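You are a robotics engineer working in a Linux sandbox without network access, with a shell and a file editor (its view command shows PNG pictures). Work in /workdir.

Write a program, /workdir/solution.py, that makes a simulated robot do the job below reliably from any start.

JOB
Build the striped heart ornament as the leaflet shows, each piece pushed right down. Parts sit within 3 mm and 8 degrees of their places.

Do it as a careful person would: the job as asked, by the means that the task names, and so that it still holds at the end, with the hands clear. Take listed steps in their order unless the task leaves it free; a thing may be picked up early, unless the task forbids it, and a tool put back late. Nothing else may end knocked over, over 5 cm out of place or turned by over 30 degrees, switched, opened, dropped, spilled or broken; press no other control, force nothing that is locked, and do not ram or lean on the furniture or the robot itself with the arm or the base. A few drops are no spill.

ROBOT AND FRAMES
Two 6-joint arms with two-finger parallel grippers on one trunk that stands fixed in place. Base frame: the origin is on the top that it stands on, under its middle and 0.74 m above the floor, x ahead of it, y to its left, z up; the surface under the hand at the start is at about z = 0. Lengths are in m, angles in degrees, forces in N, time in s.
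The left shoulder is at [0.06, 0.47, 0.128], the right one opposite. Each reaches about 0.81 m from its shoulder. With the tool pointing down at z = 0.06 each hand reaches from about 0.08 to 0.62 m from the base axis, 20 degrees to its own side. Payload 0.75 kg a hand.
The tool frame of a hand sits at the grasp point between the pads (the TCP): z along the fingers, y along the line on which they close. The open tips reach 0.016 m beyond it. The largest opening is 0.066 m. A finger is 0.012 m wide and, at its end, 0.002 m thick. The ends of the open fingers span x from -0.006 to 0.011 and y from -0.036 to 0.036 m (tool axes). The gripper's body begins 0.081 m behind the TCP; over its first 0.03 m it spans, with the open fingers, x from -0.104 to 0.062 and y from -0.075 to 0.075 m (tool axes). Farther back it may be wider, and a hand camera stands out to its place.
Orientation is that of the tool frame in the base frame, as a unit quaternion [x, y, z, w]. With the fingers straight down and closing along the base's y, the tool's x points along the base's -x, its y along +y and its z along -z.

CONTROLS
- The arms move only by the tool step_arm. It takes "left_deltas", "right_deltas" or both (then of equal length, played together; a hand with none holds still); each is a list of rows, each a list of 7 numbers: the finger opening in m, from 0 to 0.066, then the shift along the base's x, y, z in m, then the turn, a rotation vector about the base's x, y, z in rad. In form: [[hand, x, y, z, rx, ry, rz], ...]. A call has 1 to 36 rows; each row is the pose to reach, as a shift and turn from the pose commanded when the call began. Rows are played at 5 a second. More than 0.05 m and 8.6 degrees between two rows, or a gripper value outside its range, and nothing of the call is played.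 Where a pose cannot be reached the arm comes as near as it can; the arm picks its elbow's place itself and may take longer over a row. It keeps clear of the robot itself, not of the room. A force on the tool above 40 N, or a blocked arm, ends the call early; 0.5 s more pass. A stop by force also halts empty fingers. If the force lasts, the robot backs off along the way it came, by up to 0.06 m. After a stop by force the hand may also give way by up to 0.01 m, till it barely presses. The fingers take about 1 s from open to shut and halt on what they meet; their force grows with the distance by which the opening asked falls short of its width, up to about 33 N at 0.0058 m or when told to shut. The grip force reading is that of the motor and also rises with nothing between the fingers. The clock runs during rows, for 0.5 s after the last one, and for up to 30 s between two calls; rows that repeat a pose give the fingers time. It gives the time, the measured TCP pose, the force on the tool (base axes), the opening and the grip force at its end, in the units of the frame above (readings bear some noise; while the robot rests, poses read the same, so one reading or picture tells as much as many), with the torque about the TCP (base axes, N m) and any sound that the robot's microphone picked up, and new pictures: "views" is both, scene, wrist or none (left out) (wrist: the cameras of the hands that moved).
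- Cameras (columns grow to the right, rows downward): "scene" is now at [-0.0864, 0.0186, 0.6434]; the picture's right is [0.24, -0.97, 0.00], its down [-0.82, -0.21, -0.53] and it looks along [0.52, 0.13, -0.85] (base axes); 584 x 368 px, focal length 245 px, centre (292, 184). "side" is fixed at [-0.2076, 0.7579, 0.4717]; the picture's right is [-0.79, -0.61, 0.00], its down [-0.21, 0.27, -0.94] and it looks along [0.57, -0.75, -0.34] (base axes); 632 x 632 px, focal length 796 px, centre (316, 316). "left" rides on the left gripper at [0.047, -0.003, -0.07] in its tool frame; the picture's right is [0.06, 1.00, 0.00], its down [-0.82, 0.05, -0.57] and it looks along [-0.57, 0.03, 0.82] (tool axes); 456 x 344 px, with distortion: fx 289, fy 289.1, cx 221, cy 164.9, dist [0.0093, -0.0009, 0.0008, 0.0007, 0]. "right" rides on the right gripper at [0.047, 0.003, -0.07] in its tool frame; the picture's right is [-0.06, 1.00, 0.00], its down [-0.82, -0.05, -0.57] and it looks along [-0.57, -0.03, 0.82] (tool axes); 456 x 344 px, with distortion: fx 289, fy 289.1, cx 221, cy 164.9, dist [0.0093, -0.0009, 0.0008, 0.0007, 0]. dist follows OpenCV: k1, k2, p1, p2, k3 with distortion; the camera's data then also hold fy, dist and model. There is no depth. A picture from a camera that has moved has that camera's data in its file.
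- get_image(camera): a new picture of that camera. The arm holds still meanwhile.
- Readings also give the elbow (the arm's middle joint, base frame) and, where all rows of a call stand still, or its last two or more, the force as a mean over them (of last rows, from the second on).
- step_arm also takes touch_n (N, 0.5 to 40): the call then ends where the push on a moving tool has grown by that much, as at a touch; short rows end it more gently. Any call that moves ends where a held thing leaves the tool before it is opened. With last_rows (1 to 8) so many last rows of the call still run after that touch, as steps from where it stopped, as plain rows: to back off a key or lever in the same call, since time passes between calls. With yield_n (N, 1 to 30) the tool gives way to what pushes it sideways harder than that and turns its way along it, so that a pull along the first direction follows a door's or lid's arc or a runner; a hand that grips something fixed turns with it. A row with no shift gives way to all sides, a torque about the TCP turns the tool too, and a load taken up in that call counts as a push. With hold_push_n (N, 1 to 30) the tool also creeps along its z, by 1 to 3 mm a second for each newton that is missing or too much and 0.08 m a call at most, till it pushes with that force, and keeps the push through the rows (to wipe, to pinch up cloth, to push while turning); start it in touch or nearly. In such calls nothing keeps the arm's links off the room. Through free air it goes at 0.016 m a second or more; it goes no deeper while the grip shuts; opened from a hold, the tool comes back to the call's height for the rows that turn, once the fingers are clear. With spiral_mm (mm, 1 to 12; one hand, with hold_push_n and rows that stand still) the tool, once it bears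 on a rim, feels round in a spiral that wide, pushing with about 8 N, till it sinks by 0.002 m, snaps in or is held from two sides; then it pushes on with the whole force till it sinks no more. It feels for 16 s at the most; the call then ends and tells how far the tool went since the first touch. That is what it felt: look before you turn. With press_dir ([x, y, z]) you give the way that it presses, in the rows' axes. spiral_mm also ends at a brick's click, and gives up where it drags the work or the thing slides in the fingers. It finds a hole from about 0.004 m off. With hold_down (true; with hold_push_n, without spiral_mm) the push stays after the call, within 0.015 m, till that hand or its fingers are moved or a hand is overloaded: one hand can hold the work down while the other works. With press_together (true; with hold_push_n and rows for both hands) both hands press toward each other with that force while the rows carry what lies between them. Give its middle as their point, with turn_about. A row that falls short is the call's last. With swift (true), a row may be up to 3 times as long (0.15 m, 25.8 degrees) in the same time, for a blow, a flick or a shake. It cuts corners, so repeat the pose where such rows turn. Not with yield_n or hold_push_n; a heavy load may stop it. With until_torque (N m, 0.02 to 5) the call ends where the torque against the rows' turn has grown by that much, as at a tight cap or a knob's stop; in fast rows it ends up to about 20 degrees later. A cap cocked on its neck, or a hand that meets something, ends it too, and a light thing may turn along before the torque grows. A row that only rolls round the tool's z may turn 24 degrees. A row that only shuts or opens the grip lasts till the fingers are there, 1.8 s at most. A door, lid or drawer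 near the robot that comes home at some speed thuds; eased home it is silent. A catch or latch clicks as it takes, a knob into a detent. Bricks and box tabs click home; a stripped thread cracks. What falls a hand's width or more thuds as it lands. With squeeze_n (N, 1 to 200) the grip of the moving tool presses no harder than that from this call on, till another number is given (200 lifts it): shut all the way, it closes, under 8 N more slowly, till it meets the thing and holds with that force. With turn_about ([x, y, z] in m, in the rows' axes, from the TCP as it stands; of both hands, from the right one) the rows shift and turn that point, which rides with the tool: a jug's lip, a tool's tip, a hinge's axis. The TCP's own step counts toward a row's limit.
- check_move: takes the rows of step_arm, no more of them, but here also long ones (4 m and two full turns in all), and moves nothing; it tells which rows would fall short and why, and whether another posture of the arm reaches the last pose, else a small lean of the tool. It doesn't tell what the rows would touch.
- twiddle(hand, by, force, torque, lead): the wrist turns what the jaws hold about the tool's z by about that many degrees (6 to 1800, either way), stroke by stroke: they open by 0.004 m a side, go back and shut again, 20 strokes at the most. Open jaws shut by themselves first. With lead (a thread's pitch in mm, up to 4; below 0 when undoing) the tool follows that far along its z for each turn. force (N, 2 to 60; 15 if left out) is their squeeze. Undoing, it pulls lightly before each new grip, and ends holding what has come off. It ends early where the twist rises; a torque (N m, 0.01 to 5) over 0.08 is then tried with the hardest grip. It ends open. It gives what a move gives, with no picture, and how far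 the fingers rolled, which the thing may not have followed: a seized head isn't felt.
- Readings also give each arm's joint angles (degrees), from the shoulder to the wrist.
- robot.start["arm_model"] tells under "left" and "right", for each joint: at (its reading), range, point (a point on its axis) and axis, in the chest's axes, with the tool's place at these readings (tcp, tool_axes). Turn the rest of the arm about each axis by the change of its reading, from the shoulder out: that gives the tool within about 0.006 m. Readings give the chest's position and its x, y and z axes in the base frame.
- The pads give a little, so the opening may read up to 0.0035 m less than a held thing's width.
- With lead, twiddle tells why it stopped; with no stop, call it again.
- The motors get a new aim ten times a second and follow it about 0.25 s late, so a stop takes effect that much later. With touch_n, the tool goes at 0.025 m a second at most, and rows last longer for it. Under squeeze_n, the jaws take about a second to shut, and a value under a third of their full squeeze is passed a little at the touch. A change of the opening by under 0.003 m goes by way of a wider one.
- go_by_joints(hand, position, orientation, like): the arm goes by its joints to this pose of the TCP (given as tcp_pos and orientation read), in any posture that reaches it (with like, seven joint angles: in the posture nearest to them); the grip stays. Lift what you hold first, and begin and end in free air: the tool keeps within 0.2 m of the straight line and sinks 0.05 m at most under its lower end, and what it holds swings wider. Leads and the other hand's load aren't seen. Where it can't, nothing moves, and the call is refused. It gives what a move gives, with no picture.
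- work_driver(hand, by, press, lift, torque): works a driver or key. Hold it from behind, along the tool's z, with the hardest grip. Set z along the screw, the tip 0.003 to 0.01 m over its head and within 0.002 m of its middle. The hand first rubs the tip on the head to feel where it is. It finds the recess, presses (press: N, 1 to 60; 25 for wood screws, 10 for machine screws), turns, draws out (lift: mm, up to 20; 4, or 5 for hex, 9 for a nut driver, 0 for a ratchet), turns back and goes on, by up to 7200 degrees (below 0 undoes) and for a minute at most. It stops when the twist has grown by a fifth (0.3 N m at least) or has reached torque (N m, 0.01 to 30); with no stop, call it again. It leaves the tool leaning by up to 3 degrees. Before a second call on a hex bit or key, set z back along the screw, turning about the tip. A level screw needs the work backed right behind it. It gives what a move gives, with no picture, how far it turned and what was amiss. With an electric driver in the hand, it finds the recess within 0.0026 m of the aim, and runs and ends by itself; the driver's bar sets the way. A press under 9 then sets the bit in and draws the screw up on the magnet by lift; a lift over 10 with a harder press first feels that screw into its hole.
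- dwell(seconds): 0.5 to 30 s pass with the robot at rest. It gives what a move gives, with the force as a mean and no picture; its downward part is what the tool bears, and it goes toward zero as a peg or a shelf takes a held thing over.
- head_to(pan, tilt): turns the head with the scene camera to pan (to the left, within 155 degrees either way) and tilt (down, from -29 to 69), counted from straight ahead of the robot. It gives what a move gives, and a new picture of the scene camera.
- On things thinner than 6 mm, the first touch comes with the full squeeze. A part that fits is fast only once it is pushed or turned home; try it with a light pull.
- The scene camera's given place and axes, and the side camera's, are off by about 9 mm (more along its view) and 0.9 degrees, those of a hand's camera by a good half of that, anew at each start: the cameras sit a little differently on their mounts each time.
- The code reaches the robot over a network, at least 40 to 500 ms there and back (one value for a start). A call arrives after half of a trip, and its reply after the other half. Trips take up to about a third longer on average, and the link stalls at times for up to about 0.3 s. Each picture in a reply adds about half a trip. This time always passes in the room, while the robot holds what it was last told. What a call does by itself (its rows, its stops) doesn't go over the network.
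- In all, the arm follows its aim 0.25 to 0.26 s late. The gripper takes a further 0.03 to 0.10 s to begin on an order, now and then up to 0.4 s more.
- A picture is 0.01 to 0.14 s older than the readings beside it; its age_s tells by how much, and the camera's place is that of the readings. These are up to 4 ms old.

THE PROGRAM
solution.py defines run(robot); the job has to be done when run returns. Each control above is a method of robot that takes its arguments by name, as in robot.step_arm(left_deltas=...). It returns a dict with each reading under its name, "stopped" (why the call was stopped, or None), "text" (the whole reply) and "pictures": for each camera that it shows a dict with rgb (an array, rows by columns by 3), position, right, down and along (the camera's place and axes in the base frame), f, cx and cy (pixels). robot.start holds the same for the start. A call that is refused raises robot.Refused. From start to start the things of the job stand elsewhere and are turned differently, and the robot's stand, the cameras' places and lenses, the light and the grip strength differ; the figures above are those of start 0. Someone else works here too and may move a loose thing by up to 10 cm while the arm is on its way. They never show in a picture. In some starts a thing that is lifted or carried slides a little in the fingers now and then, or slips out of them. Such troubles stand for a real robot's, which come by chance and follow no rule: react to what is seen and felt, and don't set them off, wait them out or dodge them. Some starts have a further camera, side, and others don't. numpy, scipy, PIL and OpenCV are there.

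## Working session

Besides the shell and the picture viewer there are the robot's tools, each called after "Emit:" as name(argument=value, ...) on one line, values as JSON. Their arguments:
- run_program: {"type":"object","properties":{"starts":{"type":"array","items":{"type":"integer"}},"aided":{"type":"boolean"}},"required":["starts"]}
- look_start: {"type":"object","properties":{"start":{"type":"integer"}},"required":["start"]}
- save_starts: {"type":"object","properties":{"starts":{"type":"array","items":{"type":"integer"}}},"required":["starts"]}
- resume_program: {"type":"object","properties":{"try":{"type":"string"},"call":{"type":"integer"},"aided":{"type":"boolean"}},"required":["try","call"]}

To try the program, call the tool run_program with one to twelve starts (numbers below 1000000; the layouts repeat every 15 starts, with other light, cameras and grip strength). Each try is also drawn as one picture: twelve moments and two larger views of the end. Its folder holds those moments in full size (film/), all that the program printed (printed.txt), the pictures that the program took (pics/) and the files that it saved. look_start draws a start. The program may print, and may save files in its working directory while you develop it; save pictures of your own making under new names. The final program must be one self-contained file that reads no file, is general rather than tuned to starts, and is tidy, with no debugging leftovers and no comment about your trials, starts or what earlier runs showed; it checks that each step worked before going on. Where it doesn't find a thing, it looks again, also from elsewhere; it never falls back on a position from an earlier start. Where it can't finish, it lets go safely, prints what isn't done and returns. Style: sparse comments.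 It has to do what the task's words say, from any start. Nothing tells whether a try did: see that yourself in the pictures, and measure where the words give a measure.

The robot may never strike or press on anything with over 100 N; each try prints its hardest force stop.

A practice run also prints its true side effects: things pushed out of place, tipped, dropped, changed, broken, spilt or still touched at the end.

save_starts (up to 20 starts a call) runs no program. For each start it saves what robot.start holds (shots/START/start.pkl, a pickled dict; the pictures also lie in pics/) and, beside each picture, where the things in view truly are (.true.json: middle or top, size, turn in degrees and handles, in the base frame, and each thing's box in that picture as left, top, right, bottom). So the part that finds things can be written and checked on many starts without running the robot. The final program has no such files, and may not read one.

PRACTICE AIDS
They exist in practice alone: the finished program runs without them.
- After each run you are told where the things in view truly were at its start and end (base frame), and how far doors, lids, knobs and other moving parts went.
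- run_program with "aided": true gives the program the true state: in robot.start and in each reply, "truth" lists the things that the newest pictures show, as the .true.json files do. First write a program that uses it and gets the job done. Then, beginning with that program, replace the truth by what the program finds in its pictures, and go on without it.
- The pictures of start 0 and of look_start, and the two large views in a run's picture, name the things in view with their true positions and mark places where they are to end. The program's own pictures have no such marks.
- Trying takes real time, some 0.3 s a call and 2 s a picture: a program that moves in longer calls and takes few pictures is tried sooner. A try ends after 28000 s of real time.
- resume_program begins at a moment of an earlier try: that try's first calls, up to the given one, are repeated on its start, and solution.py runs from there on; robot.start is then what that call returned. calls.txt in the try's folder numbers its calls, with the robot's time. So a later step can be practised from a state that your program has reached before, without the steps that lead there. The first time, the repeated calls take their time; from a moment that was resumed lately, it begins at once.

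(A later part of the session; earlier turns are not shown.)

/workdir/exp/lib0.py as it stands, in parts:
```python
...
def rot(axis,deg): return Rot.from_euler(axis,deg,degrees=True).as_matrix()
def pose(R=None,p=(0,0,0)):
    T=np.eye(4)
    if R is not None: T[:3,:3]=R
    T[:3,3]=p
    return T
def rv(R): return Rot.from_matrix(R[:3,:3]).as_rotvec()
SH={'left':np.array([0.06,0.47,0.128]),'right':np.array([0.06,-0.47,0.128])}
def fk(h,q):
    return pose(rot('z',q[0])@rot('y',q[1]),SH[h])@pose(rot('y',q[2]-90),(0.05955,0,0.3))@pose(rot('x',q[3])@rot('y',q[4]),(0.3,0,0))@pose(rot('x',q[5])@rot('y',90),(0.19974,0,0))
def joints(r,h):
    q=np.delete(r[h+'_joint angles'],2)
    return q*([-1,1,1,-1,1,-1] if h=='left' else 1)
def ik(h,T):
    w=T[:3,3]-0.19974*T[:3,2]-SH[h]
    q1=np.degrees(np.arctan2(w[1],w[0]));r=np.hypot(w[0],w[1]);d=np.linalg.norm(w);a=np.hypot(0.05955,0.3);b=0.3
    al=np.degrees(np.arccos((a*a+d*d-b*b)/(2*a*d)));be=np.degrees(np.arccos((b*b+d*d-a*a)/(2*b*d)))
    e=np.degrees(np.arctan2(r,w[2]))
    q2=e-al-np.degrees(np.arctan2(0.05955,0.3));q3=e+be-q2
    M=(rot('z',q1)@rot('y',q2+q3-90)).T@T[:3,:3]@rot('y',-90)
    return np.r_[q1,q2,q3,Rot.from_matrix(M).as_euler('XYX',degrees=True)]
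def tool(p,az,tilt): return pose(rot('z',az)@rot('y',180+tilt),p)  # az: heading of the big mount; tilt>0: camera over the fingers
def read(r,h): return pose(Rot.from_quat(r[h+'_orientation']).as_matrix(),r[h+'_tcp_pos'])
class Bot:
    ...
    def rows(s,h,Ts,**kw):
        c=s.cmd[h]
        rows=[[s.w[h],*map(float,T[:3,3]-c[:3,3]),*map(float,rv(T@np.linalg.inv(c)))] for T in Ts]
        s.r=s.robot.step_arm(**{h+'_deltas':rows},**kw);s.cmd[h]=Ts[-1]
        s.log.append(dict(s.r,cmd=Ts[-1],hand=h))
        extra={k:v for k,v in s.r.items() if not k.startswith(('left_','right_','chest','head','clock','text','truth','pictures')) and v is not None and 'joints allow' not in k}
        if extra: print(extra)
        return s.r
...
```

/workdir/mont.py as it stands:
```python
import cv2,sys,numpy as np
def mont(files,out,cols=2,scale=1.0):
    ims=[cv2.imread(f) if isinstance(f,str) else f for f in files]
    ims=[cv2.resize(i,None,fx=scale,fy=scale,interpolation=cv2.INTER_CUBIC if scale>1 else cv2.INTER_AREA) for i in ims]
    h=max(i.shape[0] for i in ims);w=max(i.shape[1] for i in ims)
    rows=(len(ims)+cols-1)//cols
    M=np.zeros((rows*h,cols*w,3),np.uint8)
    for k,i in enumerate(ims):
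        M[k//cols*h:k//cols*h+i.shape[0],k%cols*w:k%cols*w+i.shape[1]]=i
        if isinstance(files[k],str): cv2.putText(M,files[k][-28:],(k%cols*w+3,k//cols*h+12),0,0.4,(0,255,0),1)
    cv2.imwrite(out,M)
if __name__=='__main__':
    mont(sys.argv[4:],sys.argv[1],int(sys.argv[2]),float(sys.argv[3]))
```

View /workdir/v/a.png

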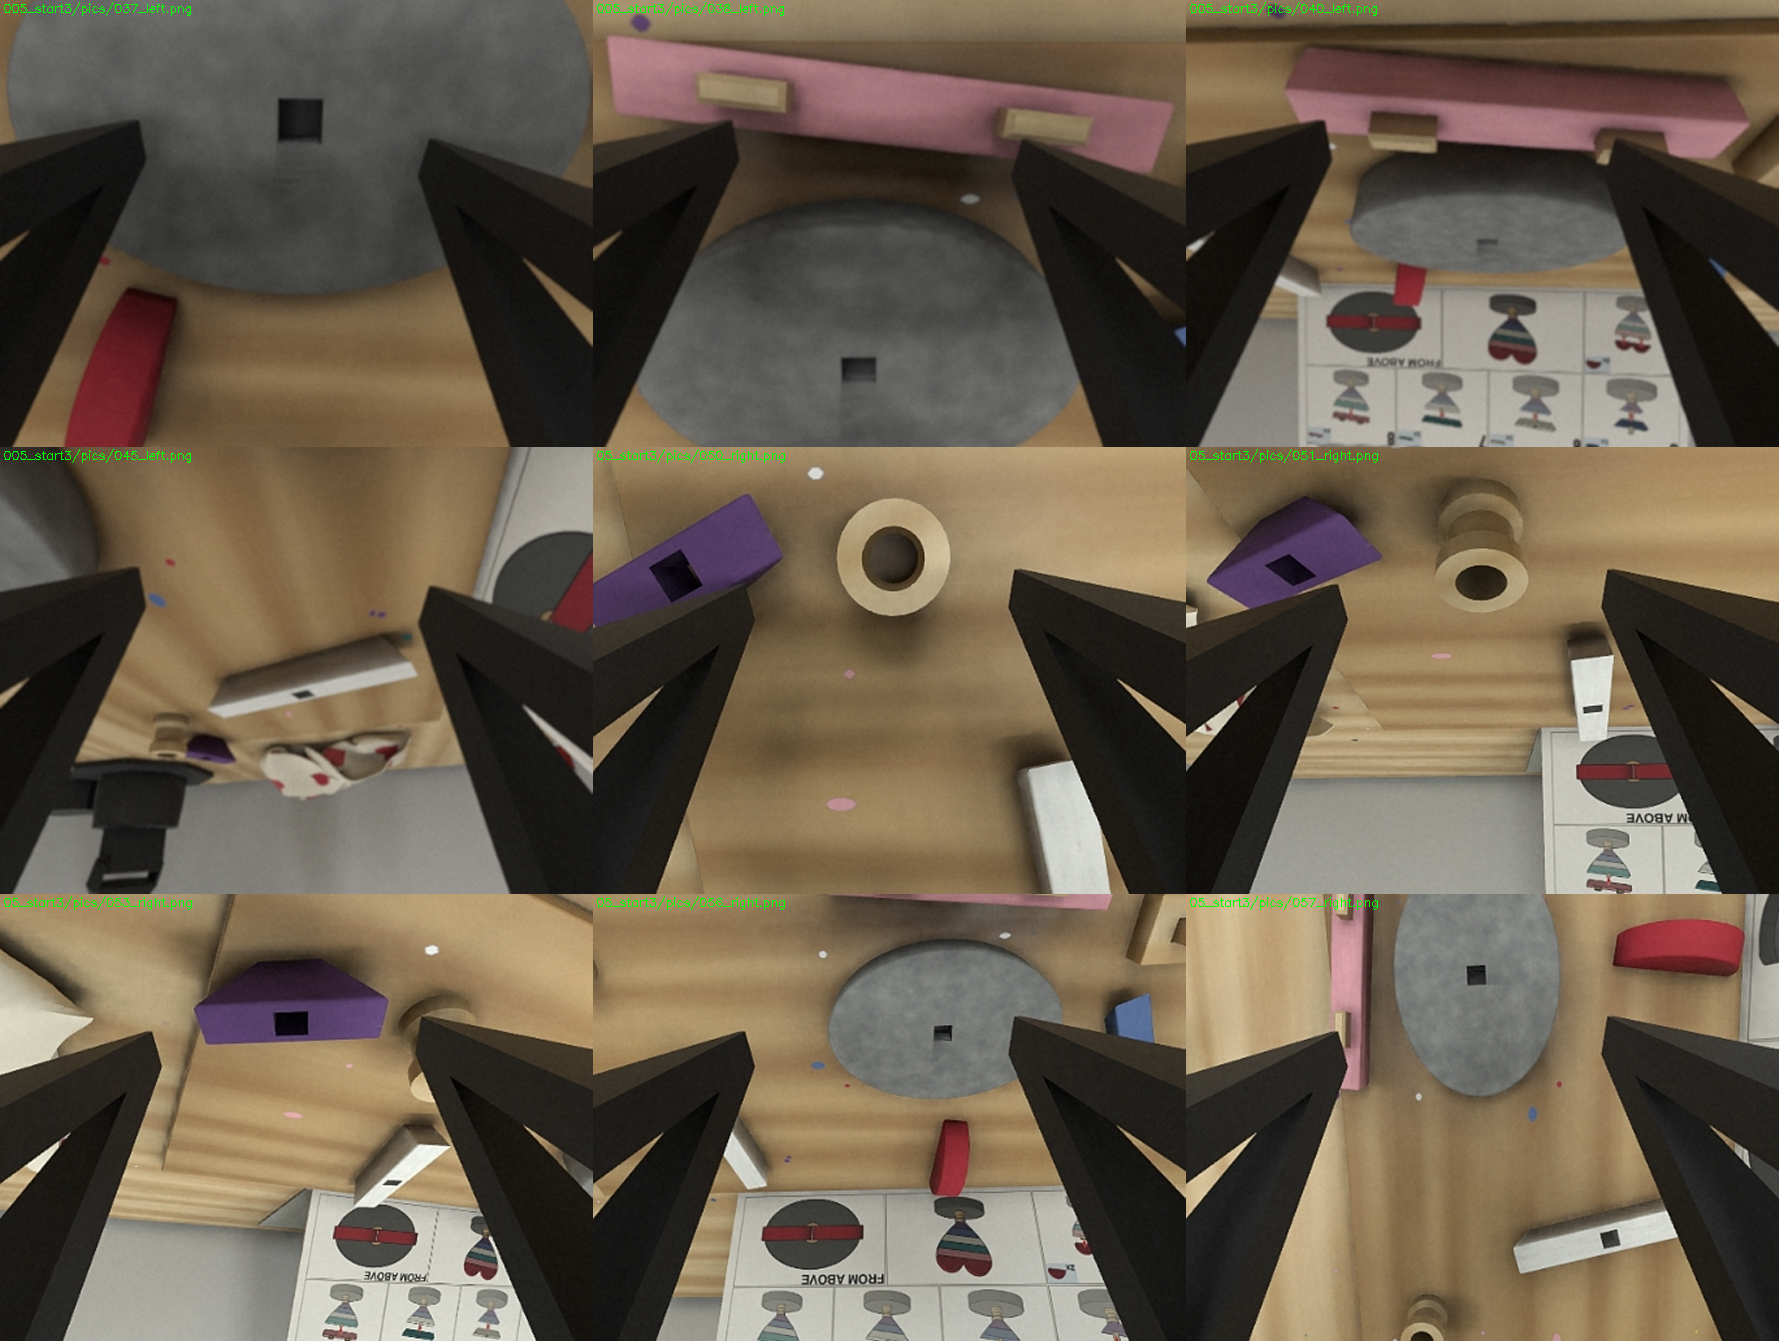

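```bash
cd /workdir; cat > exp/vis0.py <<'E'
import cv2, numpy as np
from scipy.spatial import ConvexHull
from scipy.optimize import least_squares
from lib0 import *
inv=np.linalg.inv
def nudge(x): return pose(Rot.from_rotvec(x[3:6]).as_matrix(),x[:3])
def apply(T,P): return P@T[:3,:3].T+T[:3,3]
def ring(a,b,z,n=48):
    t=np.arange(n)*2*np.pi/n
    return np.c_[a*np.cos(t),b*np.sin(t),np.full(n,z)]
def rect(a,b,z,x=0): return np.array([[x+a,b,z],[x-a,b,z],[x-a,-b,z],[x+a,-b,z]],float)
class Shape:
    def __init__(s): s.rows=[];s.hulls=[];s.k=0
    def edge(s,a,b,n1,n2,sharp,tag,step=3):
        n=max(1,int(np.linalg.norm(b-a)/step))
        for t in (np.arange(n)+.5)/n: s.rows.append(np.r_[(a+(b-a)*t)/1000,(b-a)/np.linalg.norm(b-a),n1,n2,sharp,tag])
    def loft(s,A,B,tag=0):
        c=(A.mean(0)+B.mean(0))/2;up=B.mean(0)-c;up/=np.linalg.norm(up)
        N=np.cross(np.roll(A,-1,0)-A,B-A);N/=np.linalg.norm(N,axis=1)[:,None];N*=np.sign(((A-c)*N).sum(1))[:,None]
        for i in range(len(A)):
            s.edge(A[i-1],A[i],N[i-1],-up,1,tag);s.edge(B[i-1],B[i],N[i-1],up,1,tag);s.edge(A[i],B[i],N[i-1],N[i],N[i-1]@N[i]<.8,tag)
        s.hulls.append(np.unique(ConvexHull(np.r_[A,B]/1000).equations.round(6),axis=0));return s
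    def mark(s,A,n,tag=1):
        for i in range(len(A)): s.edge(A[i-1],A[i],n,n,1,tag,1.5)
        return s
    def done(s):
        r=np.array(s.rows);s.P,s.D,s.n1,s.n2,s.sharp,s.tag=r[:,:3],r[:,3:6],r[:,6:9],r[:,9:12],r[:,12]>0,r[:,13];return s
UP=np.array([0,0,1.])
def slat(a,b): return Shape().loft(rect(a/2,11,-11.5),rect(b/2,11,11.5))
def lobe():
    t=np.linspace(0,np.pi,25);A=np.c_[41.5*np.cos(t),0*t-11,40*np.sin(t)-20]
    return Shape().loft(A,A+[0,22,0]).done()
M={n:slat(a,b).mark(rect(6.5,6.5,11.5),UP).done() for n,a,b in[('purple',26,70),('blue',70,110),('white',110,142),('teal',142,162)]}
M['pink']=slat(162,168).loft(rect(12,5,11.5,42),rect(12,5,21,42),2).loft(rect(12,5,11.5,-42),rect(12,5,21,-42),2).done()
M['red']=lobe()
M['cast']=Shape().loft(ring(80,55,-16,96),ring(80,55,16,96)).mark(rect(6.5,6.5,16),UP).done()
M['square']=Shape().loft(rect(6,6,-60),rect(6,6,80.5)).done()
M['wooden']=Shape().loft(ring(16,16,-17,32),ring(16,16,-9,32)).loft(ring(12,12,-9,32),ring(12,12,9,32),2).loft(ring(16,16,9,32),ring(16,16,17,32)).mark(ring(9,9,17,24),UP).done()
def project(K,P):
    x=P[:,0]/P[:,2];y=P[:,1]/P[:,2];k1,k2,p1,p2,_=K.get('dist',[0]*5);r=np.minimum(x*x+y*y,3);g=1+k1*r+k2*r*r
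    return np.c_[K['f']*(x*g+2*p1*x*y+p2*(r+2*x*x))+K['cx'],K.get('fy',K['f'])*(y*g+p1*(r+2*y*y)+2*p2*x*y)+K['cy']]
def campose(K):
    return pose(Rot.from_matrix(np.c_[K['right'],K['down'],K['along']]).as_matrix(),K['position'])
def hidden(P,hulls,T):
    Ti=inv(T);o=Ti[:3,3];D=apply(Ti,P)-o;out=np.zeros(len(P),bool)
    for E in hulls:
        a=E[:,:3]@o+E[:,3]+3e-4;b=D@E[:,:3].T;t=-a/np.where(np.abs(b)<1e-12,1e-12,b)
        out|=np.where(b<0,t,0).max(1).clip(0)<np.where(b>=0,t,1).min(1).clip(None,1)
    return out
def visible(K,m,T,scene,mask=None):
    o=inv(T)[:3,3];v=o-m.P;v/=np.linalg.norm(v,axis=1)[:,None];a=(v*m.n1).sum(1);b=(v*m.n2).sum(1)
    sil=a*b<0;idx=np.flatnonzero(sil|(m.sharp&(a>.15)&(b>.15)))
    P=apply(T,m.P[idx]);uv=project(K,P);H,W=K['rgb'].shape[:2]
    ok=(P[:,2]>.02)&(uv[:,0]>3)&(uv[:,0]<W-4)&(uv[:,1]>3)&(uv[:,1]<H-4)
    idx,P,uv=idx[ok],P[ok],uv[ok]
    ok=np.ones(len(idx),bool)
    if mask is not None: ok&=~mask[uv[:,1].round().astype(int),uv[:,0].round().astype(int)]
    for m2,T2 in scene: ok&=~hidden(P,m2.hulls,T2)
    idx,P,uv=idx[ok],P[ok],uv[ok]
    d=project(K,P+1e-4*m.D[idx]@T[:3,:3].T)-uv;d/=np.linalg.norm(d,axis=1)[:,None]
    return idx,uv,np.c_[d[:,1],-d[:,0]],sil[idx]
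def profile(img,uv,n,L):
    s=np.arange(-L-1,L+1.01,.5);t=np.c_[-n[:,1],n[:,0]];acc=0
    for k in(-1,0,1):
        Q=((uv+k*t)[:,None]+s[None,:,None]*n[:,None]).astype(np.float32)
        acc=acc+cv2.remap(img,Q[...,0],Q[...,1],cv2.INTER_CUBIC,borderMode=cv2.BORDER_REPLICATE)/3
    return s[1:-1],np.linalg.norm(acc[:,2:]-acc[:,:-2],axis=2)
def feat(K):
    if 'img' not in K:
        K['img']=cv2.GaussianBlur(K['rgb'].astype(np.float32),(0,0),0.7)@np.array([[.33,.33,.33],[1,-1,0],[.5,.5,-1]],np.float32).T
    return K['img']
def search(K,uv,n,L):
    s,g=profile(feat(K),uv,n,L)
    pk=(g[:,1:-1]>=g[:,2:])&(g[:,1:-1]>g[:,:-2]);sc=g[:,1:-1]*pk*np.exp(-.5*(s[1:-1]/L)**2);j=sc.argmax(1)+1;i=np.arange(len(uv))
    a,b,c=g[i,j-1],g[i,j],g[i,j+1]
    return s[j]+.25*(a-c)/np.minimum(a-2*b+c,-1e-6),sc.max(1)
def fingers(K):
    g=cv2.GaussianBlur(K['rgb'],(0,0),1.5).max(2)<62
    n,l=cv2.connectedComponents(cv2.morphologyEx(g.astype(np.uint8),cv2.MORPH_OPEN,np.ones((7,7))))
    return cv2.dilate((np.isin(l,np.r_[l[150:,0],l[150:,-1]])&(l>0)).astype(np.uint8),np.ones((13,13)))>0
def truthscene(tr):
    out=[]
    for t in tr:
        n=t['name'].split()[0]
        if n in M and 'sock' not in t['name'] and t['tilt']==0:
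            c=np.array(t['centre']);c[2]=t['foot_top_z'][0]+(0.0115 if 'slat' in t['name'] else t['size'][2]/2)
            out.append((n,pose(rot('z',t['yaw']),c)))
    return out
def matches(K,C,things,L,mask):
    sc=[(M[n],inv(C)@T) for n,T in things];out=[]
    for k,(m,T) in enumerate(sc):
        idx,uv,n,sil=visible(K,m,T,sc,mask)
        if len(idx)<3: continue
        d,w=search(K,uv,n,L);ok=(w>3)&(m.tag[idx]!=2)
        out.append((k,idx[ok],(uv+d[:,None]*n)[ok],n[ok]))
    return out
def fitcam(K,things,C0=None,hand=True):
    mask=fingers(K) if hand else None
    C=campose(K) if C0 is None else C0
    if C0 is None:
        img=feat(K);gx=cv2.Sobel(img,-1,1,0)/8;gy=cv2.Sobel(img,-1,0,1)/8
        sc=[(M[n],inv(C)@T) for n,T in things];V=[visible(K,m,T,sc) for m,T in sc]
        uv=np.concatenate([v[1] for v in V]);n=np.concatenate([v[2] for v in V])
        G=[]
        for a in np.arange(8)*np.pi/8:
            g=np.minimum(np.linalg.norm(gx*np.cos(a)+gy*np.sin(a),axis=2),15)-np.minimum(np.linalg.norm(-gx*np.sin(a)+gy*np.cos(a),axis=2),15)
            if hand: g[mask]=0
            G.append(np.pad(cv2.GaussianBlur(np.maximum(g,0),(0,0),2),50))
        G=np.array(G);b=(np.arctan2(n[:,1],n[:,0])*8/np.pi).round().astype(int)%8
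        S=sum(G[k,y:y+101,x:x+101] for k,(x,y) in zip(b,uv.astype(int)))
        dy,dx=np.array(np.unravel_index(S.argmax(),S.shape))-50
        C=C@nudge([0,0,0,dy/K['f']*.9,-dx/K['f']*.9,0])
    for L in(8,6,5,3,3,2,2):
        ms=matches(K,C,things,L,mask)
        P=np.concatenate([apply(things[k][1],M[things[k][0]].P[i]) for k,i,_,_ in ms]);uv=np.concatenate([m[2] for m in ms]);n=np.concatenate([m[3] for m in ms])
        r=least_squares(lambda x:np.r_[((project(K,apply(inv(C@nudge(x)),P))-uv)*n).sum(1),x*10],np.zeros(6),loss='cauchy',f_scale=L/4,x_scale=.01)
        C=C@nudge(r.x)
    return C,np.median(np.abs(r.fun)),len(P)
def draw(K,C,things,z=2):
    im=cv2.resize(K['rgb'][...,::-1],None,fx=z,fy=z,interpolation=cv2.INTER_CUBIC);sc=[(M[n],inv(C)@T) for n,T in things]
    for m,T in sc:
        for u in visible(K,m,T,sc)[1]: cv2.circle(im,tuple((((u+.5)*z-.5)*16).astype(int)),12,(0,255,0),-1,cv2.LINE_AA,4)
    return im
E
cat > exp/cal0.py <<'E'
from vis0 import *
import sys;sys.path.append('..')
from mont import mont
log=pickle.load(open('../runs/005_start3/log.pkl','rb'));ims=[];out=[]
for r in log:
    h=r['hand']
    if h not in r['pictures']: continue
    K=r['pictures'][h];th=truthscene(r['truth'])
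    C,e,n=fitcam(K,th);C0=campose(K);X=inv(read(r,h))@C0
    tcp=(C@inv(X))[:3,3]-r[h+'_tcp_pos']
    print(h[0],joints(r,h).round(0),'tcp',tcp*1000,'rot',np.degrees(rv(C@inv(C0))),round(e,2),n)
    ims.append(draw(K,C,th));out.append((h,joints(r,h),C0,C,K,th,e))
pickle.dump(out,open('cal0.pkl','wb'))
mont([ims[i] for i in(20,19,23,24)],'../v/a.png',2,1)
E
cd exp; time python3 cal0.py
```

```text
l [ -60.   34.   38.    0.  110. -149.] tcp [-3.33 -4.3  -3.07] rot [-0.63 -4.37 -1.73] 0.32 764
l [ -53.   12.   82.  -19.   65. -138.] tcp [-2.95 -5.91 -5.79] rot [ 0.24 -5.33 -1.64] 0.38 560
l [ -53.   12.   82.  -19.   64. -138.] tcp [-2.63 -6.83 -6.21] rot [ 0.44 -5.17 -1.66] 0.36 564
l [ -53.   11.   82.  -19.   64. -138.] tcp [-2.67 -6.66 -5.73] rot [ 0.34 -5.29 -1.63] 0.36 556
l [ -53.   11.   83.  -19.   64. -138.] tcp [-2.66 -6.67 -6.11] rot [ 0.37 -5.24 -1.58] 0.38 569
l [ -53.   12.   82.  -19.   65. -138.] tcp [-3.16 -6.39 -5.86] rot [ 0.22 -5.38 -1.65] 0.38 558
l [ -53.   12.   81.  -19.   65. -138.] tcp [-2.5  -7.15 -6.15] rot [ 0.45 -5.15 -1.61] 0.35 557
l [ -53.   12.   83.  -19.   64. -138.] tcp [-2.99 -6.78 -6.19] rot [ 0.4  -5.28 -1.71] 0.4 560
l [ -41.   -3.  107.  -41.   54. -112.] tcp [-3.66 -4.69 -9.19] rot [ 1.51 -5.58 -0.98] 0.4 587
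l [ -46.   18.   69.  -29.   86. -106.] tcp [ -0.75  -6.2  -10.1 ] rot [ 0.25 -5.19 -1.  ] 0.43 476
l [-46.  37.  38. -31. 111. -86.] tcp [-6.75  4.07 -5.91] rot [-4.23 -6.4   0.71] 0.36 359
l [-68.  25.  57.  -0. 100. -68.] tcp [ 4.77 -9.81 -2.79] rot [-2.17 -3.38 -2.36] 0.3 373
l [-63.  16.  70.  -0.  95. -17.] tcp [  4.6  -14.22  -3.46] rot [-1.64 -3.13 -2.7 ] 0.42 520
l [-56.  17.  68.  -0.  96.  35.] tcp [  0.77 -16.25  -3.37] rot [-0.56 -3.09 -2.56] 0.37 733
l [-52.  28.  50.  -0. 103.  83.] tcp [ 4.52  0.83 -3.74] rot [ 0.08  1.09 -0.78] 0.7 348
l [-71.  23.  62.  23.  89. 111.] tcp [ -5.47 -14.83  -1.25] rot [ 0.4  -2.71 -2.85] 0.34 575
l [-55.  18.  68.  -0.  96.  35.] tcp [ 1.74 -0.83 15.  ] rot [ 1.1   1.17 -0.38] 0.73 371
l [-68.  24.  58.  -0.  99. -67.] tcp [ 4.85 -9.74 -2.91] rot [-2.13 -3.45 -2.38] 0.3 378
l [-52.  44.  54. -16.  96. -52.] tcp [  0.63  -7.9  -10.44] rot [-1.15 -5.22 -1.9 ] 0.23 94
l [-60.  31.  76. -17.  86. -56.] tcp [ -8.33 -31.49 -12.21] rot [ -5.25 -15.72  -2.9 ] 0.14 26
l [-84.  19.  96.  27.  67. -95.] tcp [ -1.26 -16.65   2.06] rot [-1.96 -2.61 -4.88] 0.37 313
l [-42.  43.  56. -28.  70.  71.] tcp [ -4.45 -13.1   -2.22] rot [ 1.12 -3.85 -2.04] 0.34 351
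r [ 41.  11. 110.  13.  76.  35.] tcp [ 3.42 -0.58 -1.5 ] rot [-0.54 -0.3  -0.16] 0.25 131
r [ 71.  -9. 133. -30.  52.  88.] tcp [2.39 1.78 1.78] rot [-0.48 -0.72  0.14] 0.32 338
r [ 54. -31. 151. -19.  40.  43.] tcp [1.22 1.83 3.58] rot [-0.9  -0.63 -0.02] 0.37 359
r [ 69.  33.  44.  -0. 104.  68.] tcp [4.78 0.45 1.7 ] rot [-0.47 -0.05 -0.3 ] 0.35 388
r [ 54.  14.  78.  19.  66. 139.] tcp [ 0.25 -4.39 -2.16] rot [ 0.02 -0.23 -0.11] 0.42 528
r [ 46.   2. 103.  40.  49. 116.] tcp [-0.15 -4.42 -3.83] rot [0.09 0.01 0.14] 0.42 494
r [64. 23. 61.  0. 97. 19.] tcp [2.32 2.65 0.22] rot [-0.56 -0.7  -0.26] 0.39 780
r [ 58.  25.  58.   0.  98. -32.] tcp [0.18 3.53 2.02] rot [-0.68 -0.99 -0.19] 0.34 878
real	0m9.313s
user	0m8.530s
sys	0m0.908s
```

View /workdir/v/a.png

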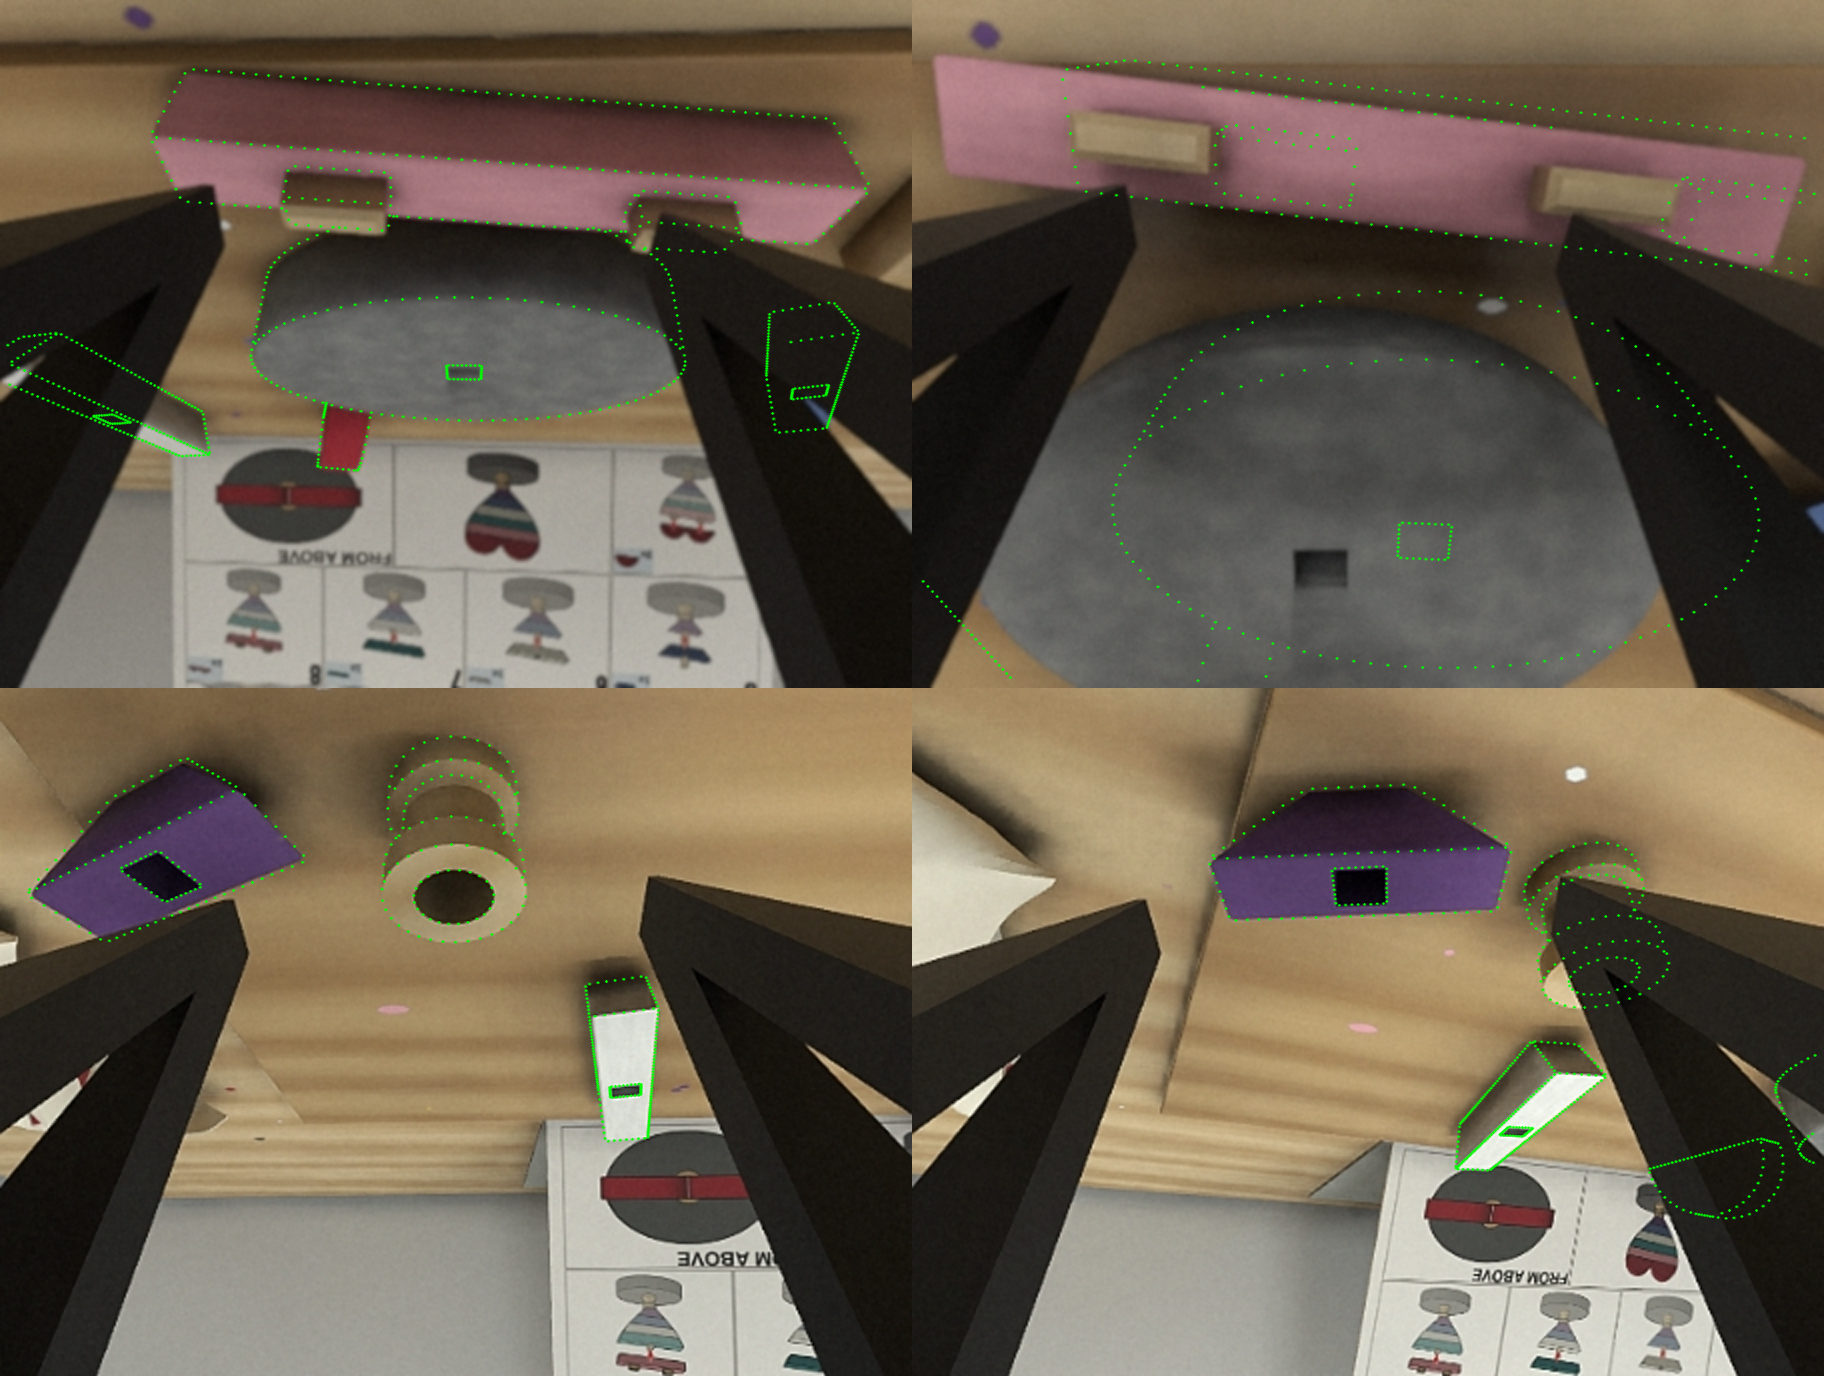

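```bash
cd /workdir/exp; cat > cal1.py <<'E'
from vis0 import *
import sys
def frames(h,q):
    A=[pose(rot('z',q[0]),SH[h]),pose(rot('y',q[1])),pose(rot('y',q[2]-90),(0.05955,0,0.3)),pose(rot('x',q[3]),(0.2,0,0)),pose(rot('y',q[4]),(0.1,0,0)),pose(rot('x',q[5]),(0.10474,0,0))]
    F=[];T=np.eye(4)
    for a in A: T=T@a;F.append(T)
    ax=np.array([f[:3,k] for f,k in zip(F,[2,1,1,0,1,0])]);pt=np.array([f[:3,3] for f in F])
    m=[0,0.79,0.32,0.41,0.115,0.6];c=[(0,0,0),(0.02,0,0.226),(0.105,0,0),(0.051,0,0),(0.047,0,0.01),(0.008,0,0.025)]
    cw=np.array([apply(f,np.array(x)) for f,x in zip(F,c)])
    tau=np.array([sum(np.cross(cw[j]-pt[i],[0,0,-9.81*m[j]]) for j in range(i,6))@ax[i] for i in range(6)])
    return ax,pt,tau
def model(v,x):
    ax,pt,tau=v['fr'];d=x[:6]+x[12:18]*tau+x[18:24]*np.tanh(tau/0.02)+x[30:36]*np.radians(v['q']-[0,20,80,0,80,0]);T=pose(None,SH[v['h']])@nudge(x[24:30])@pose(None,-SH[v['h']])
    Rs=Rot.from_rotvec(ax*d[:,None]).as_matrix()
    for R,p in zip(Rs,pt): T=T@pose(R,p-R@p)
    return T@v['C0']@nudge(x[6:12])
def fit(V,sig,x0=None):
    act=np.flatnonzero(sig>0)
    def full(y): x=np.zeros(36);x[act]=y*sig[act];return x
    def f(y):
        x=full(y);return np.concatenate([((project(v['K'],apply(inv(model(v,x)),v['P']))-v['uv'])*v['n']).sum(1) for v in V]+[y*.7])
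    r=least_squares(f,np.zeros(len(act)));return full(r.x)
def attach(v,C):
    ms=matches(v['K'],C,v['th'],2,fingers(v['K']));th=v['th']
    P=np.concatenate([apply(th[k][1],M[th[k][0]].P[i]) for k,i,_,_ in ms]);s=slice(None,None,max(1,len(P)//60))
    v['P']=P[s];v['uv']=project(v['K'],apply(inv(C),P[s]));v['n']=np.concatenate([m[3] for m in ms])[s];v['C']=C
def rms(v,x): return np.sqrt(np.mean(((project(v['K'],apply(inv(model(v,x)),v['P']))-v['uv'])*v['n']).sum(1)**2))
S={'off':np.r_[[.03]*6,[.004]*3,[.01]*3,[0]*24]}
S['sag']=S['off'].copy();S['sag'][12:18]=[0,.004,.004,.03,.03,.03]
S['play']=S['sag'].copy();S['play'][21:24]=.01
S['base']=S['play'].copy();S['base'][24:30]=[.004]*3+[.01]*3
S['gain']=S['base'].copy();S['gain'][30:36]=.01
def report(V,keys=S):
    for k in keys:
        x=fit(V,S[k]);e=np.array([rms(v,x) for v in V]);print(k,'rms',e.mean().round(2),e.round(1))
        print('   off',np.degrees(x[:6]),'cam',x[6:9]*1000,np.degrees(x[9:12]),'sag',np.degrees(x[13:18]),'play',np.degrees(x[21:24]),*(['base',x[24:27]*1000,np.degrees(x[27:30]),'gain',x[30:]*100] if x[24] else []))
if __name__=='__main__':
    D=[dict(h=h,q=q,C0=C0,C=C,K=K,th=th,e=e,fr=frames(h,q)) for h,q,C0,C,K,th,e in pickle.load(open('cal0.pkl','rb'))]
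    for v in D: attach(v,v['C'])
    for h in SH:
        x=fit([v for i,v in enumerate(D) if v['h']==h and i not in(10,14,16,19,20)],S['sag'])
        V=[v for v in D if v['h']==h]
        for v in V: attach(v,fitcam(v['K'],v['th'],model(v,x))[0])
        report(V)
    pickle.dump(D,open('cal1.pkl','wb'))
E
time python3 cal1.py
```

```text
off rms 0.7 [1.5 0.6 0.3 0.4 0.4 0.4 0.3 0.3 0.7 0.3 0.5 0.3 0.4 0.6 0.6 0.6 0.6 0.4 2.  1.9 1.2 1.4]
   off [-1.88  0.69 -0.78  2.88 -1.96  1.22] cam [2.61 0.12 5.22] [-0.7  -0.79 -0.94] sag [0. 0. 0. 0. 0.] play [0. 0. 0.]
sag rms 0.62 [1.  0.6 0.3 0.3 0.2 0.2 0.2 0.2 0.6 0.3 0.4 0.6 0.3 0.5 0.4 0.3 0.5 0.6 1.9 1.9 1.3 0.9]
   off [-1.89  0.1  -1.88  2.85 -2.    1.55] cam [ 1.86 -0.23  7.03] [-0.64 -0.5  -1.2 ] sag [ 0.03  0.39  0.62 -0.66  0.8 ] play [0. 0. 0.]
play rms 0.62 [1.1 0.6 0.3 0.3 0.3 0.3 0.2 0.2 0.6 0.2 0.3 0.5 0.3 0.5 0.4 0.3 0.5 0.6 1.9 1.9 1.3 0.9]
   off [-1.88  0.11 -1.94  2.83 -1.97  1.52] cam [ 1.9  -0.22  7.17] [-0.63 -0.53 -1.18] sag [ 0.03  0.4   0.77 -0.44  0.06] play [-0.03 -0.03  0.11]
base rms 0.26 [0.3 0.3 0.1 0.1 0.1 0.2 0.2 0.1 0.1 0.1 0.3 0.2 0.2 0.2 0.2 0.2 0.2 0.2 1.2 0.5 0.4 0.2]
   off [-0.64 -0.15  0.07  3.05 -2.14  1.83] cam [2.33 1.58 6.58] [-0.36 -0.73 -0.31] sag [-0.02 -0.25 -0.02  0.54 -0.11] play [-0.01 -0.04 -0.59] base [-10.66  -4.27   0.42] [ 0.6   0.65 -0.07] gain [0. 0. 0. 0. 0. 0.]
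gain rms 0.25 [0.3 0.3 0.1 0.1 0.1 0.2 0.1 0.1 0.1 0.2 0.2 0.3 0.2 0.2 0.2 0.2 0.2 0.3 1.1 0.5 0.3 0.3]
   off [-0.38 -0.75  0.09  3.03 -1.97  1.8 ] cam [2.19 1.43 6.96] [-0.33 -0.72 -0.3 ] sag [ 0.07 -0.25 -0.2   0.39 -0.14] play [-0.03 -0.06 -0.76] base [-10.14  -4.7   -0.52] [ 0.52  0.55 -0.04] gain [ 0.52 -0.51  0.05 -0.19 -0.21 -0.  ]
off rms 0.33 [0.5 0.3 0.4 0.3 0.3 0.3 0.2 0.3]
   off [ 0.26  0.11  0.02 -0.69 -0.14  0.47] cam [0.88 3.05 0.64] [ 0.07 -0.23 -0.05] sag [0. 0. 0. 0. 0.] play [0. 0. 0.]
sag rms 0.32 [0.4 0.3 0.3 0.3 0.3 0.3 0.2 0.4]
   off [ 0.27  0.14  0.46 -0.7  -0.15  0.54] cam [1.07 3.34 0.37] [ 0.09 -0.23 -0.11] sag [ 0.01 -0.14 -0.06  0.17 -0.41] play [0. 0. 0.]
play rms 0.31 [0.4 0.3 0.3 0.3 0.3 0.3 0.2 0.3]
   off [ 0.28  0.14  0.6  -0.73 -0.18  0.52] cam [1.08 3.3  0.3 ] [ 0.09 -0.23 -0.09] sag [ 0.   -0.18 -0.18  0.1  -0.07] play [ 0.01  0.04 -0.42]
base rms 0.28 [0.3 0.2 0.3 0.3 0.3 0.3 0.2 0.3]
   off [ 0.14 -0.32  0.42 -0.69 -0.19  0.54] cam [1.34 3.3  0.85] [ 0.11 -0.25 -0.22] sag [-0.01 -0.14 -0.46  0.06  0.  ] play [0.02 0.05 0.02] base [-1.28 -0.07  0.09] [-0.52  0.18  0.02] gain [0. 0. 0. 0. 0. 0.]
gain rms 0.24 [0.2 0.2 0.2 0.3 0.2 0.2 0.2 0.3]
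   off [ 0.05 -0.93  0.76 -0.66 -0.18  0.46] cam [ 1.52  4.06 -0.06] [ 0.15 -0.25 -0.22] sag [ 0.07 -0.24  0.05 -0.12 -0.09] play [-0.02  0.01 -0.49] base [-1.71 -0.26 -1.46] [-0.6   0.19  0.01] gain [ 0.02 -1.21 -0.27  0.89 -0.22 -0.08]
real	0m7.825s
user	0m10.772s
sys	0m0.332s
```

```bash
cd /workdir/exp; cat > cal2.py <<'E'
from cal1 import *
sys.path.append('..')
from mont import mont
D=pickle.load(open('cal1.pkl','rb'))
X={h:fit([v for v in D if v['h']==h],S['base']) for h in SH};pickle.dump(X,open('x3.pkl','wb'))
def rectify(v,name,origin,ex,ey,w,hh,k=0,z=8):
    C=model(v,X[v['h']]);T=[T for n,T in v['th'] if n==name][k]
    C=fitcam(v['K'],[(name,T)],C)[0] if name not in('wooden','cast') else C
    a,b=np.meshgrid(np.arange(-w*z,w*z+1)/z,np.arange(-hh*z,hh*z+1)/z)
    P=(np.array(origin)+a.reshape(-1,1)*ex+b.reshape(-1,1)*ey)/1000
    uv=project(v['K'],apply(inv(C)@T,P)).reshape(*a.shape,2).astype(np.float32)
    im=cv2.remap(v['K']['rgb'][...,::-1],uv[...,0],uv[...,1],cv2.INTER_CUBIC);im=(255*(im/255)**.7).astype(np.uint8)
    im[(hh*z)%(5*z)::5*z,(w*z)%z::z]=(0,255,0);im[(hh*z)%z::z,(w*z)%(5*z)::5*z]=(0,255,0)
    return im
x,y,z=np.eye(3)
ims=[rectify(D[18],'cast',(0,0,16),x,y,25,20),rectify(D[19],'pink',(42,0,21),x,y,25,20),rectify(D[19],'pink',(-42,0,21),x,y,25,20),rectify(D[20],'pink',(-42,4.5,10),x,-z,25,20),
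rectify(D[22],'wooden',(0,0,17),x,y,25,20),rectify(D[22],'purple',(0,0,11.5),x,y,25,20),rectify(D[24],'purple',(0,-11,0),x,-z,25,20),rectify(D[23],'wooden',(0,0,0),rot('z',-163)@y,-z,25,20)]
mont(ims,'../v/a.png',4,1)
E
python3 cal2.py
```

```text
(no output)
```

View /workdir/v/a.png

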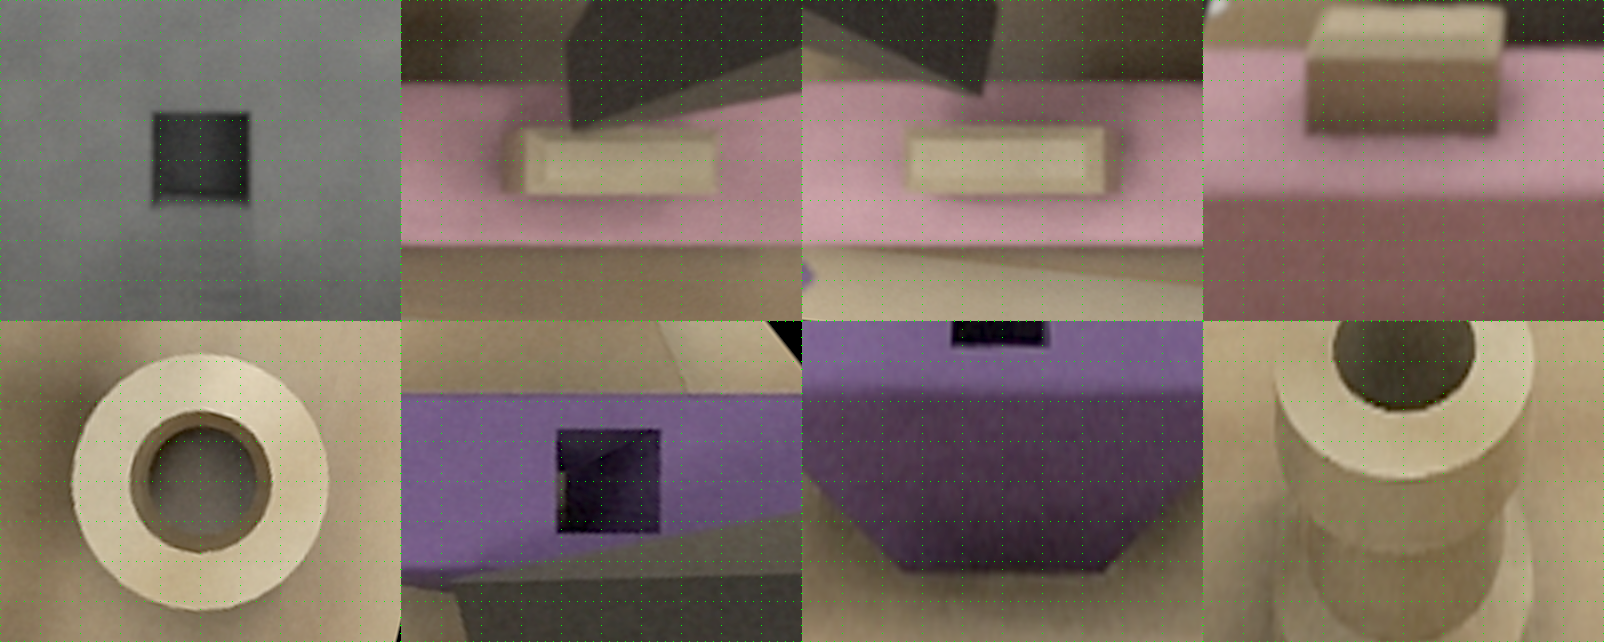

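```bash
cd /workdir/exp; python3 - <<'E'
from cal1 import *
log=pickle.load(open('../runs/005_start3/log.pkl','rb'))
for h in SH:
    X=np.array([np.r_[(T:=inv(read(r,h))@campose(r['pictures'][h]))[:3,3]*1000,np.degrees(rv(T))] for r in log if h in r['pictures']]);print(X.mean(0).round(3).tolist(),X.std(0))
    X=np.array([np.r_[(T:=inv(read(r,h))@fk(h,joints(r,h)))[:3,3]*1000,np.degrees(rv(T))] for r in log if h in r['pictures']]);print(X.mean(0),X.std(0))
print({tuple(r['chest position']) for r in log})
X=pickle.load(open('x3.pkl','rb'))
s=open('cal1.py').read()
open('lib1.py','w').write(open('lib0.py').read()+'''inv=np.linalg.inv
def nudge(x): return pose(Rot.from_rotvec(x[3:6]).as_matrix(),x[:3])
def apply(T,P): return P@T[:3,:3].T+T[:3,3]
'''+s[s.index('def frames'):s.index('def fit(')]+'X3={'+','.join(f'"{h}":np.array({X[h].round(6).tolist()})' for h in SH)+'}\n'+'''
DB=np.array([0.08,0.55,0.5,0.05,0.05,0.05])
class B2:
    def __init__(s,robot):
        s.robot=robot;s.r=robot.start;s.log=[];s.w={h:0.066 for h in SH};s.dir={h:np.zeros(6) for h in SH};s.f=open('log.txt','w')
    def p(s,*a): print(*a,file=s.f,flush=True)
    def true(s,h,T=None):
        T=read(s.r,h) if T is None else T;q=ik(h,T)
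        return model(dict(h=h,q=q,fr=frames(h,q),C0=T),X3[h])
    def toread(s,h,T):
        U=T
        for k in range(3): U=U@inv(s.true(h,U))@T
        return U
    def play(s,h,Q,hold=1,**kw):
        q=ik(h,read(s.r,h));c=fk(h,q+s.dir[h]*DB);Ts=[];ref=q.copy()
        for u in Q:
            m=np.abs(u-ref)>0.03;s.dir[h]=np.where(m,np.sign(u-ref),s.dir[h]);ref=np.where(m,u,ref);Ts.append(fk(h,u+s.dir[h]*DB))
        Ts+=Ts[-1:]*hold
        while Ts:
            n=len(Ts) if len(Ts)<=36 else 30
            rows=[[s.w[h],*map(float,T[:3,3]-c[:3,3]),*map(float,rv(T@inv(c)))] for T in Ts[:n]];c=Ts[n-1];Ts=Ts[n:]
            s.call(h,rows,**({} if Ts else kw))
    def call(s,h,rows,**kw):
        s.r=s.robot.step_arm(**{h+'_deltas':rows},**kw);s.log.append(dict(s.r,hand=h))
        extra=[l for l in s.r['text'].split('\\n') if not l.startswith(('left_','right_','chest','head','clock')) and 'joints allow' not in l]
        if extra: s.p('   !',extra)
    def goj(s,h,T,**kw):
        a=ik(h,read(s.r,h));b=ik(h,s.toread(h,T));n=int(max(np.abs(b-a)/[2.5,2.5,2.5,4,4,4]))+1
        s.play(h,[a+(b-a)*k/n for k in range(1,n+1)],**kw)
    def go(s,h,T,step=0.01,**kw):
        c=read(s.r,h);U=s.toread(h,T);d=U[:3,3]-c[:3,3];w=rv(U@inv(c));n=int(max(np.linalg.norm(d)/step,np.linalg.norm(w)/0.08))+1
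        s.play(h,[ik(h,pose(Rot.from_rotvec(w*k/n).as_matrix()@c[:3,:3],c[:3,3]+d*k/n)) for k in range(1,n+1)],**kw)
        A=s.true(h);s.p(len(s.log),h[0],T[:3,3]*1000,'err',((A-T)[:3,3]*1000).round(1),np.degrees(rv(A@inv(T))).round(1),'F',s.r[h+'_force'])
    def grip(s,h,w,**kw):
        s.w[h]=w;s.call(h,[[w,0,0,0,0,0,0]]*2,**kw);s.p(len(s.log),'grip',w,s.r[h+'_width'],s.r[h+'_finger_force'])
    def tr(s,n):
        for t in s.robot.get_image(camera='side')['truth']:
            if n in t['name']: s.p('   T',t['name'],t['centre'],t['yaw'],t['tilt'],t['foot_top_z'])
    def save(s): pickle.dump(s.log,open('log.pkl','wb'))
def up(T,z): return pose(None,(0,0,z))@T
''')
E
cd ..; cat exp/lib1.py - > solution.py <<'E'
def run(robot):
    b=B2(robot)
    b.go('right',tool([0.3,-0.4,0.25],0,0),step=.03)
    h='left'
    b.go(h,tool([0.3,0.1,0.28],0,0))
    G=tool([0.255,0.18,0.15],90,35)
    b.goj(h,up(G,0.06),views='wrist')
    b.grip(h,0.022,views='wrist');b.grip(h,0.0,views='wrist');b.grip(h,0.04,views='wrist')
    for z in(0.04,0.01,0,0): b.go(h,up(G,z))
    b.grip(h,0,views='wrist')
    b.go(h,up(G,0.025),step=.003);b.go(h,up(G,0.06),views='wrist');b.tr('dowel')
    G=tool([0.31,0.035,0.15+0.032],90,35)
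    for z in(0.03,0.015,0.008,0.004,0.002): b.go(h,up(G,z))
    b.tr('dowel')
    for z in(-0.003,-0.01,-0.02,-0.026,-0.03): b.go(h,up(G,z),step=.002);b.tr('dowel')
    b.grip(h,0.04,views='wrist');b.tr('dowel')
    b.go(h,up(G,0.04),views='wrist');b.tr('dowel');b.tr('base')
    b.save()
E
```

```text
[47.435, -3.002, -70.5, -28.084, -26.426, 83.58] [0.47 0.32 0.17 0.05 0.05 0.04]
[ 0.1   0.02  0.07 -0.01  0.04  0.06] [0.26 0.22 0.3  0.06 0.05 0.06]
[47.229, 2.851, -70.472, -26.886, -28.539, 90.162] [0.29 0.21 0.15 0.04 0.06 0.04]
[ 0.11 -0.07  0.13 -0.    0.   -0.07] [0.25 0.24 0.18 0.05 0.02 0.06]
{(0.0001, -0.0002, 0.1281)}
```

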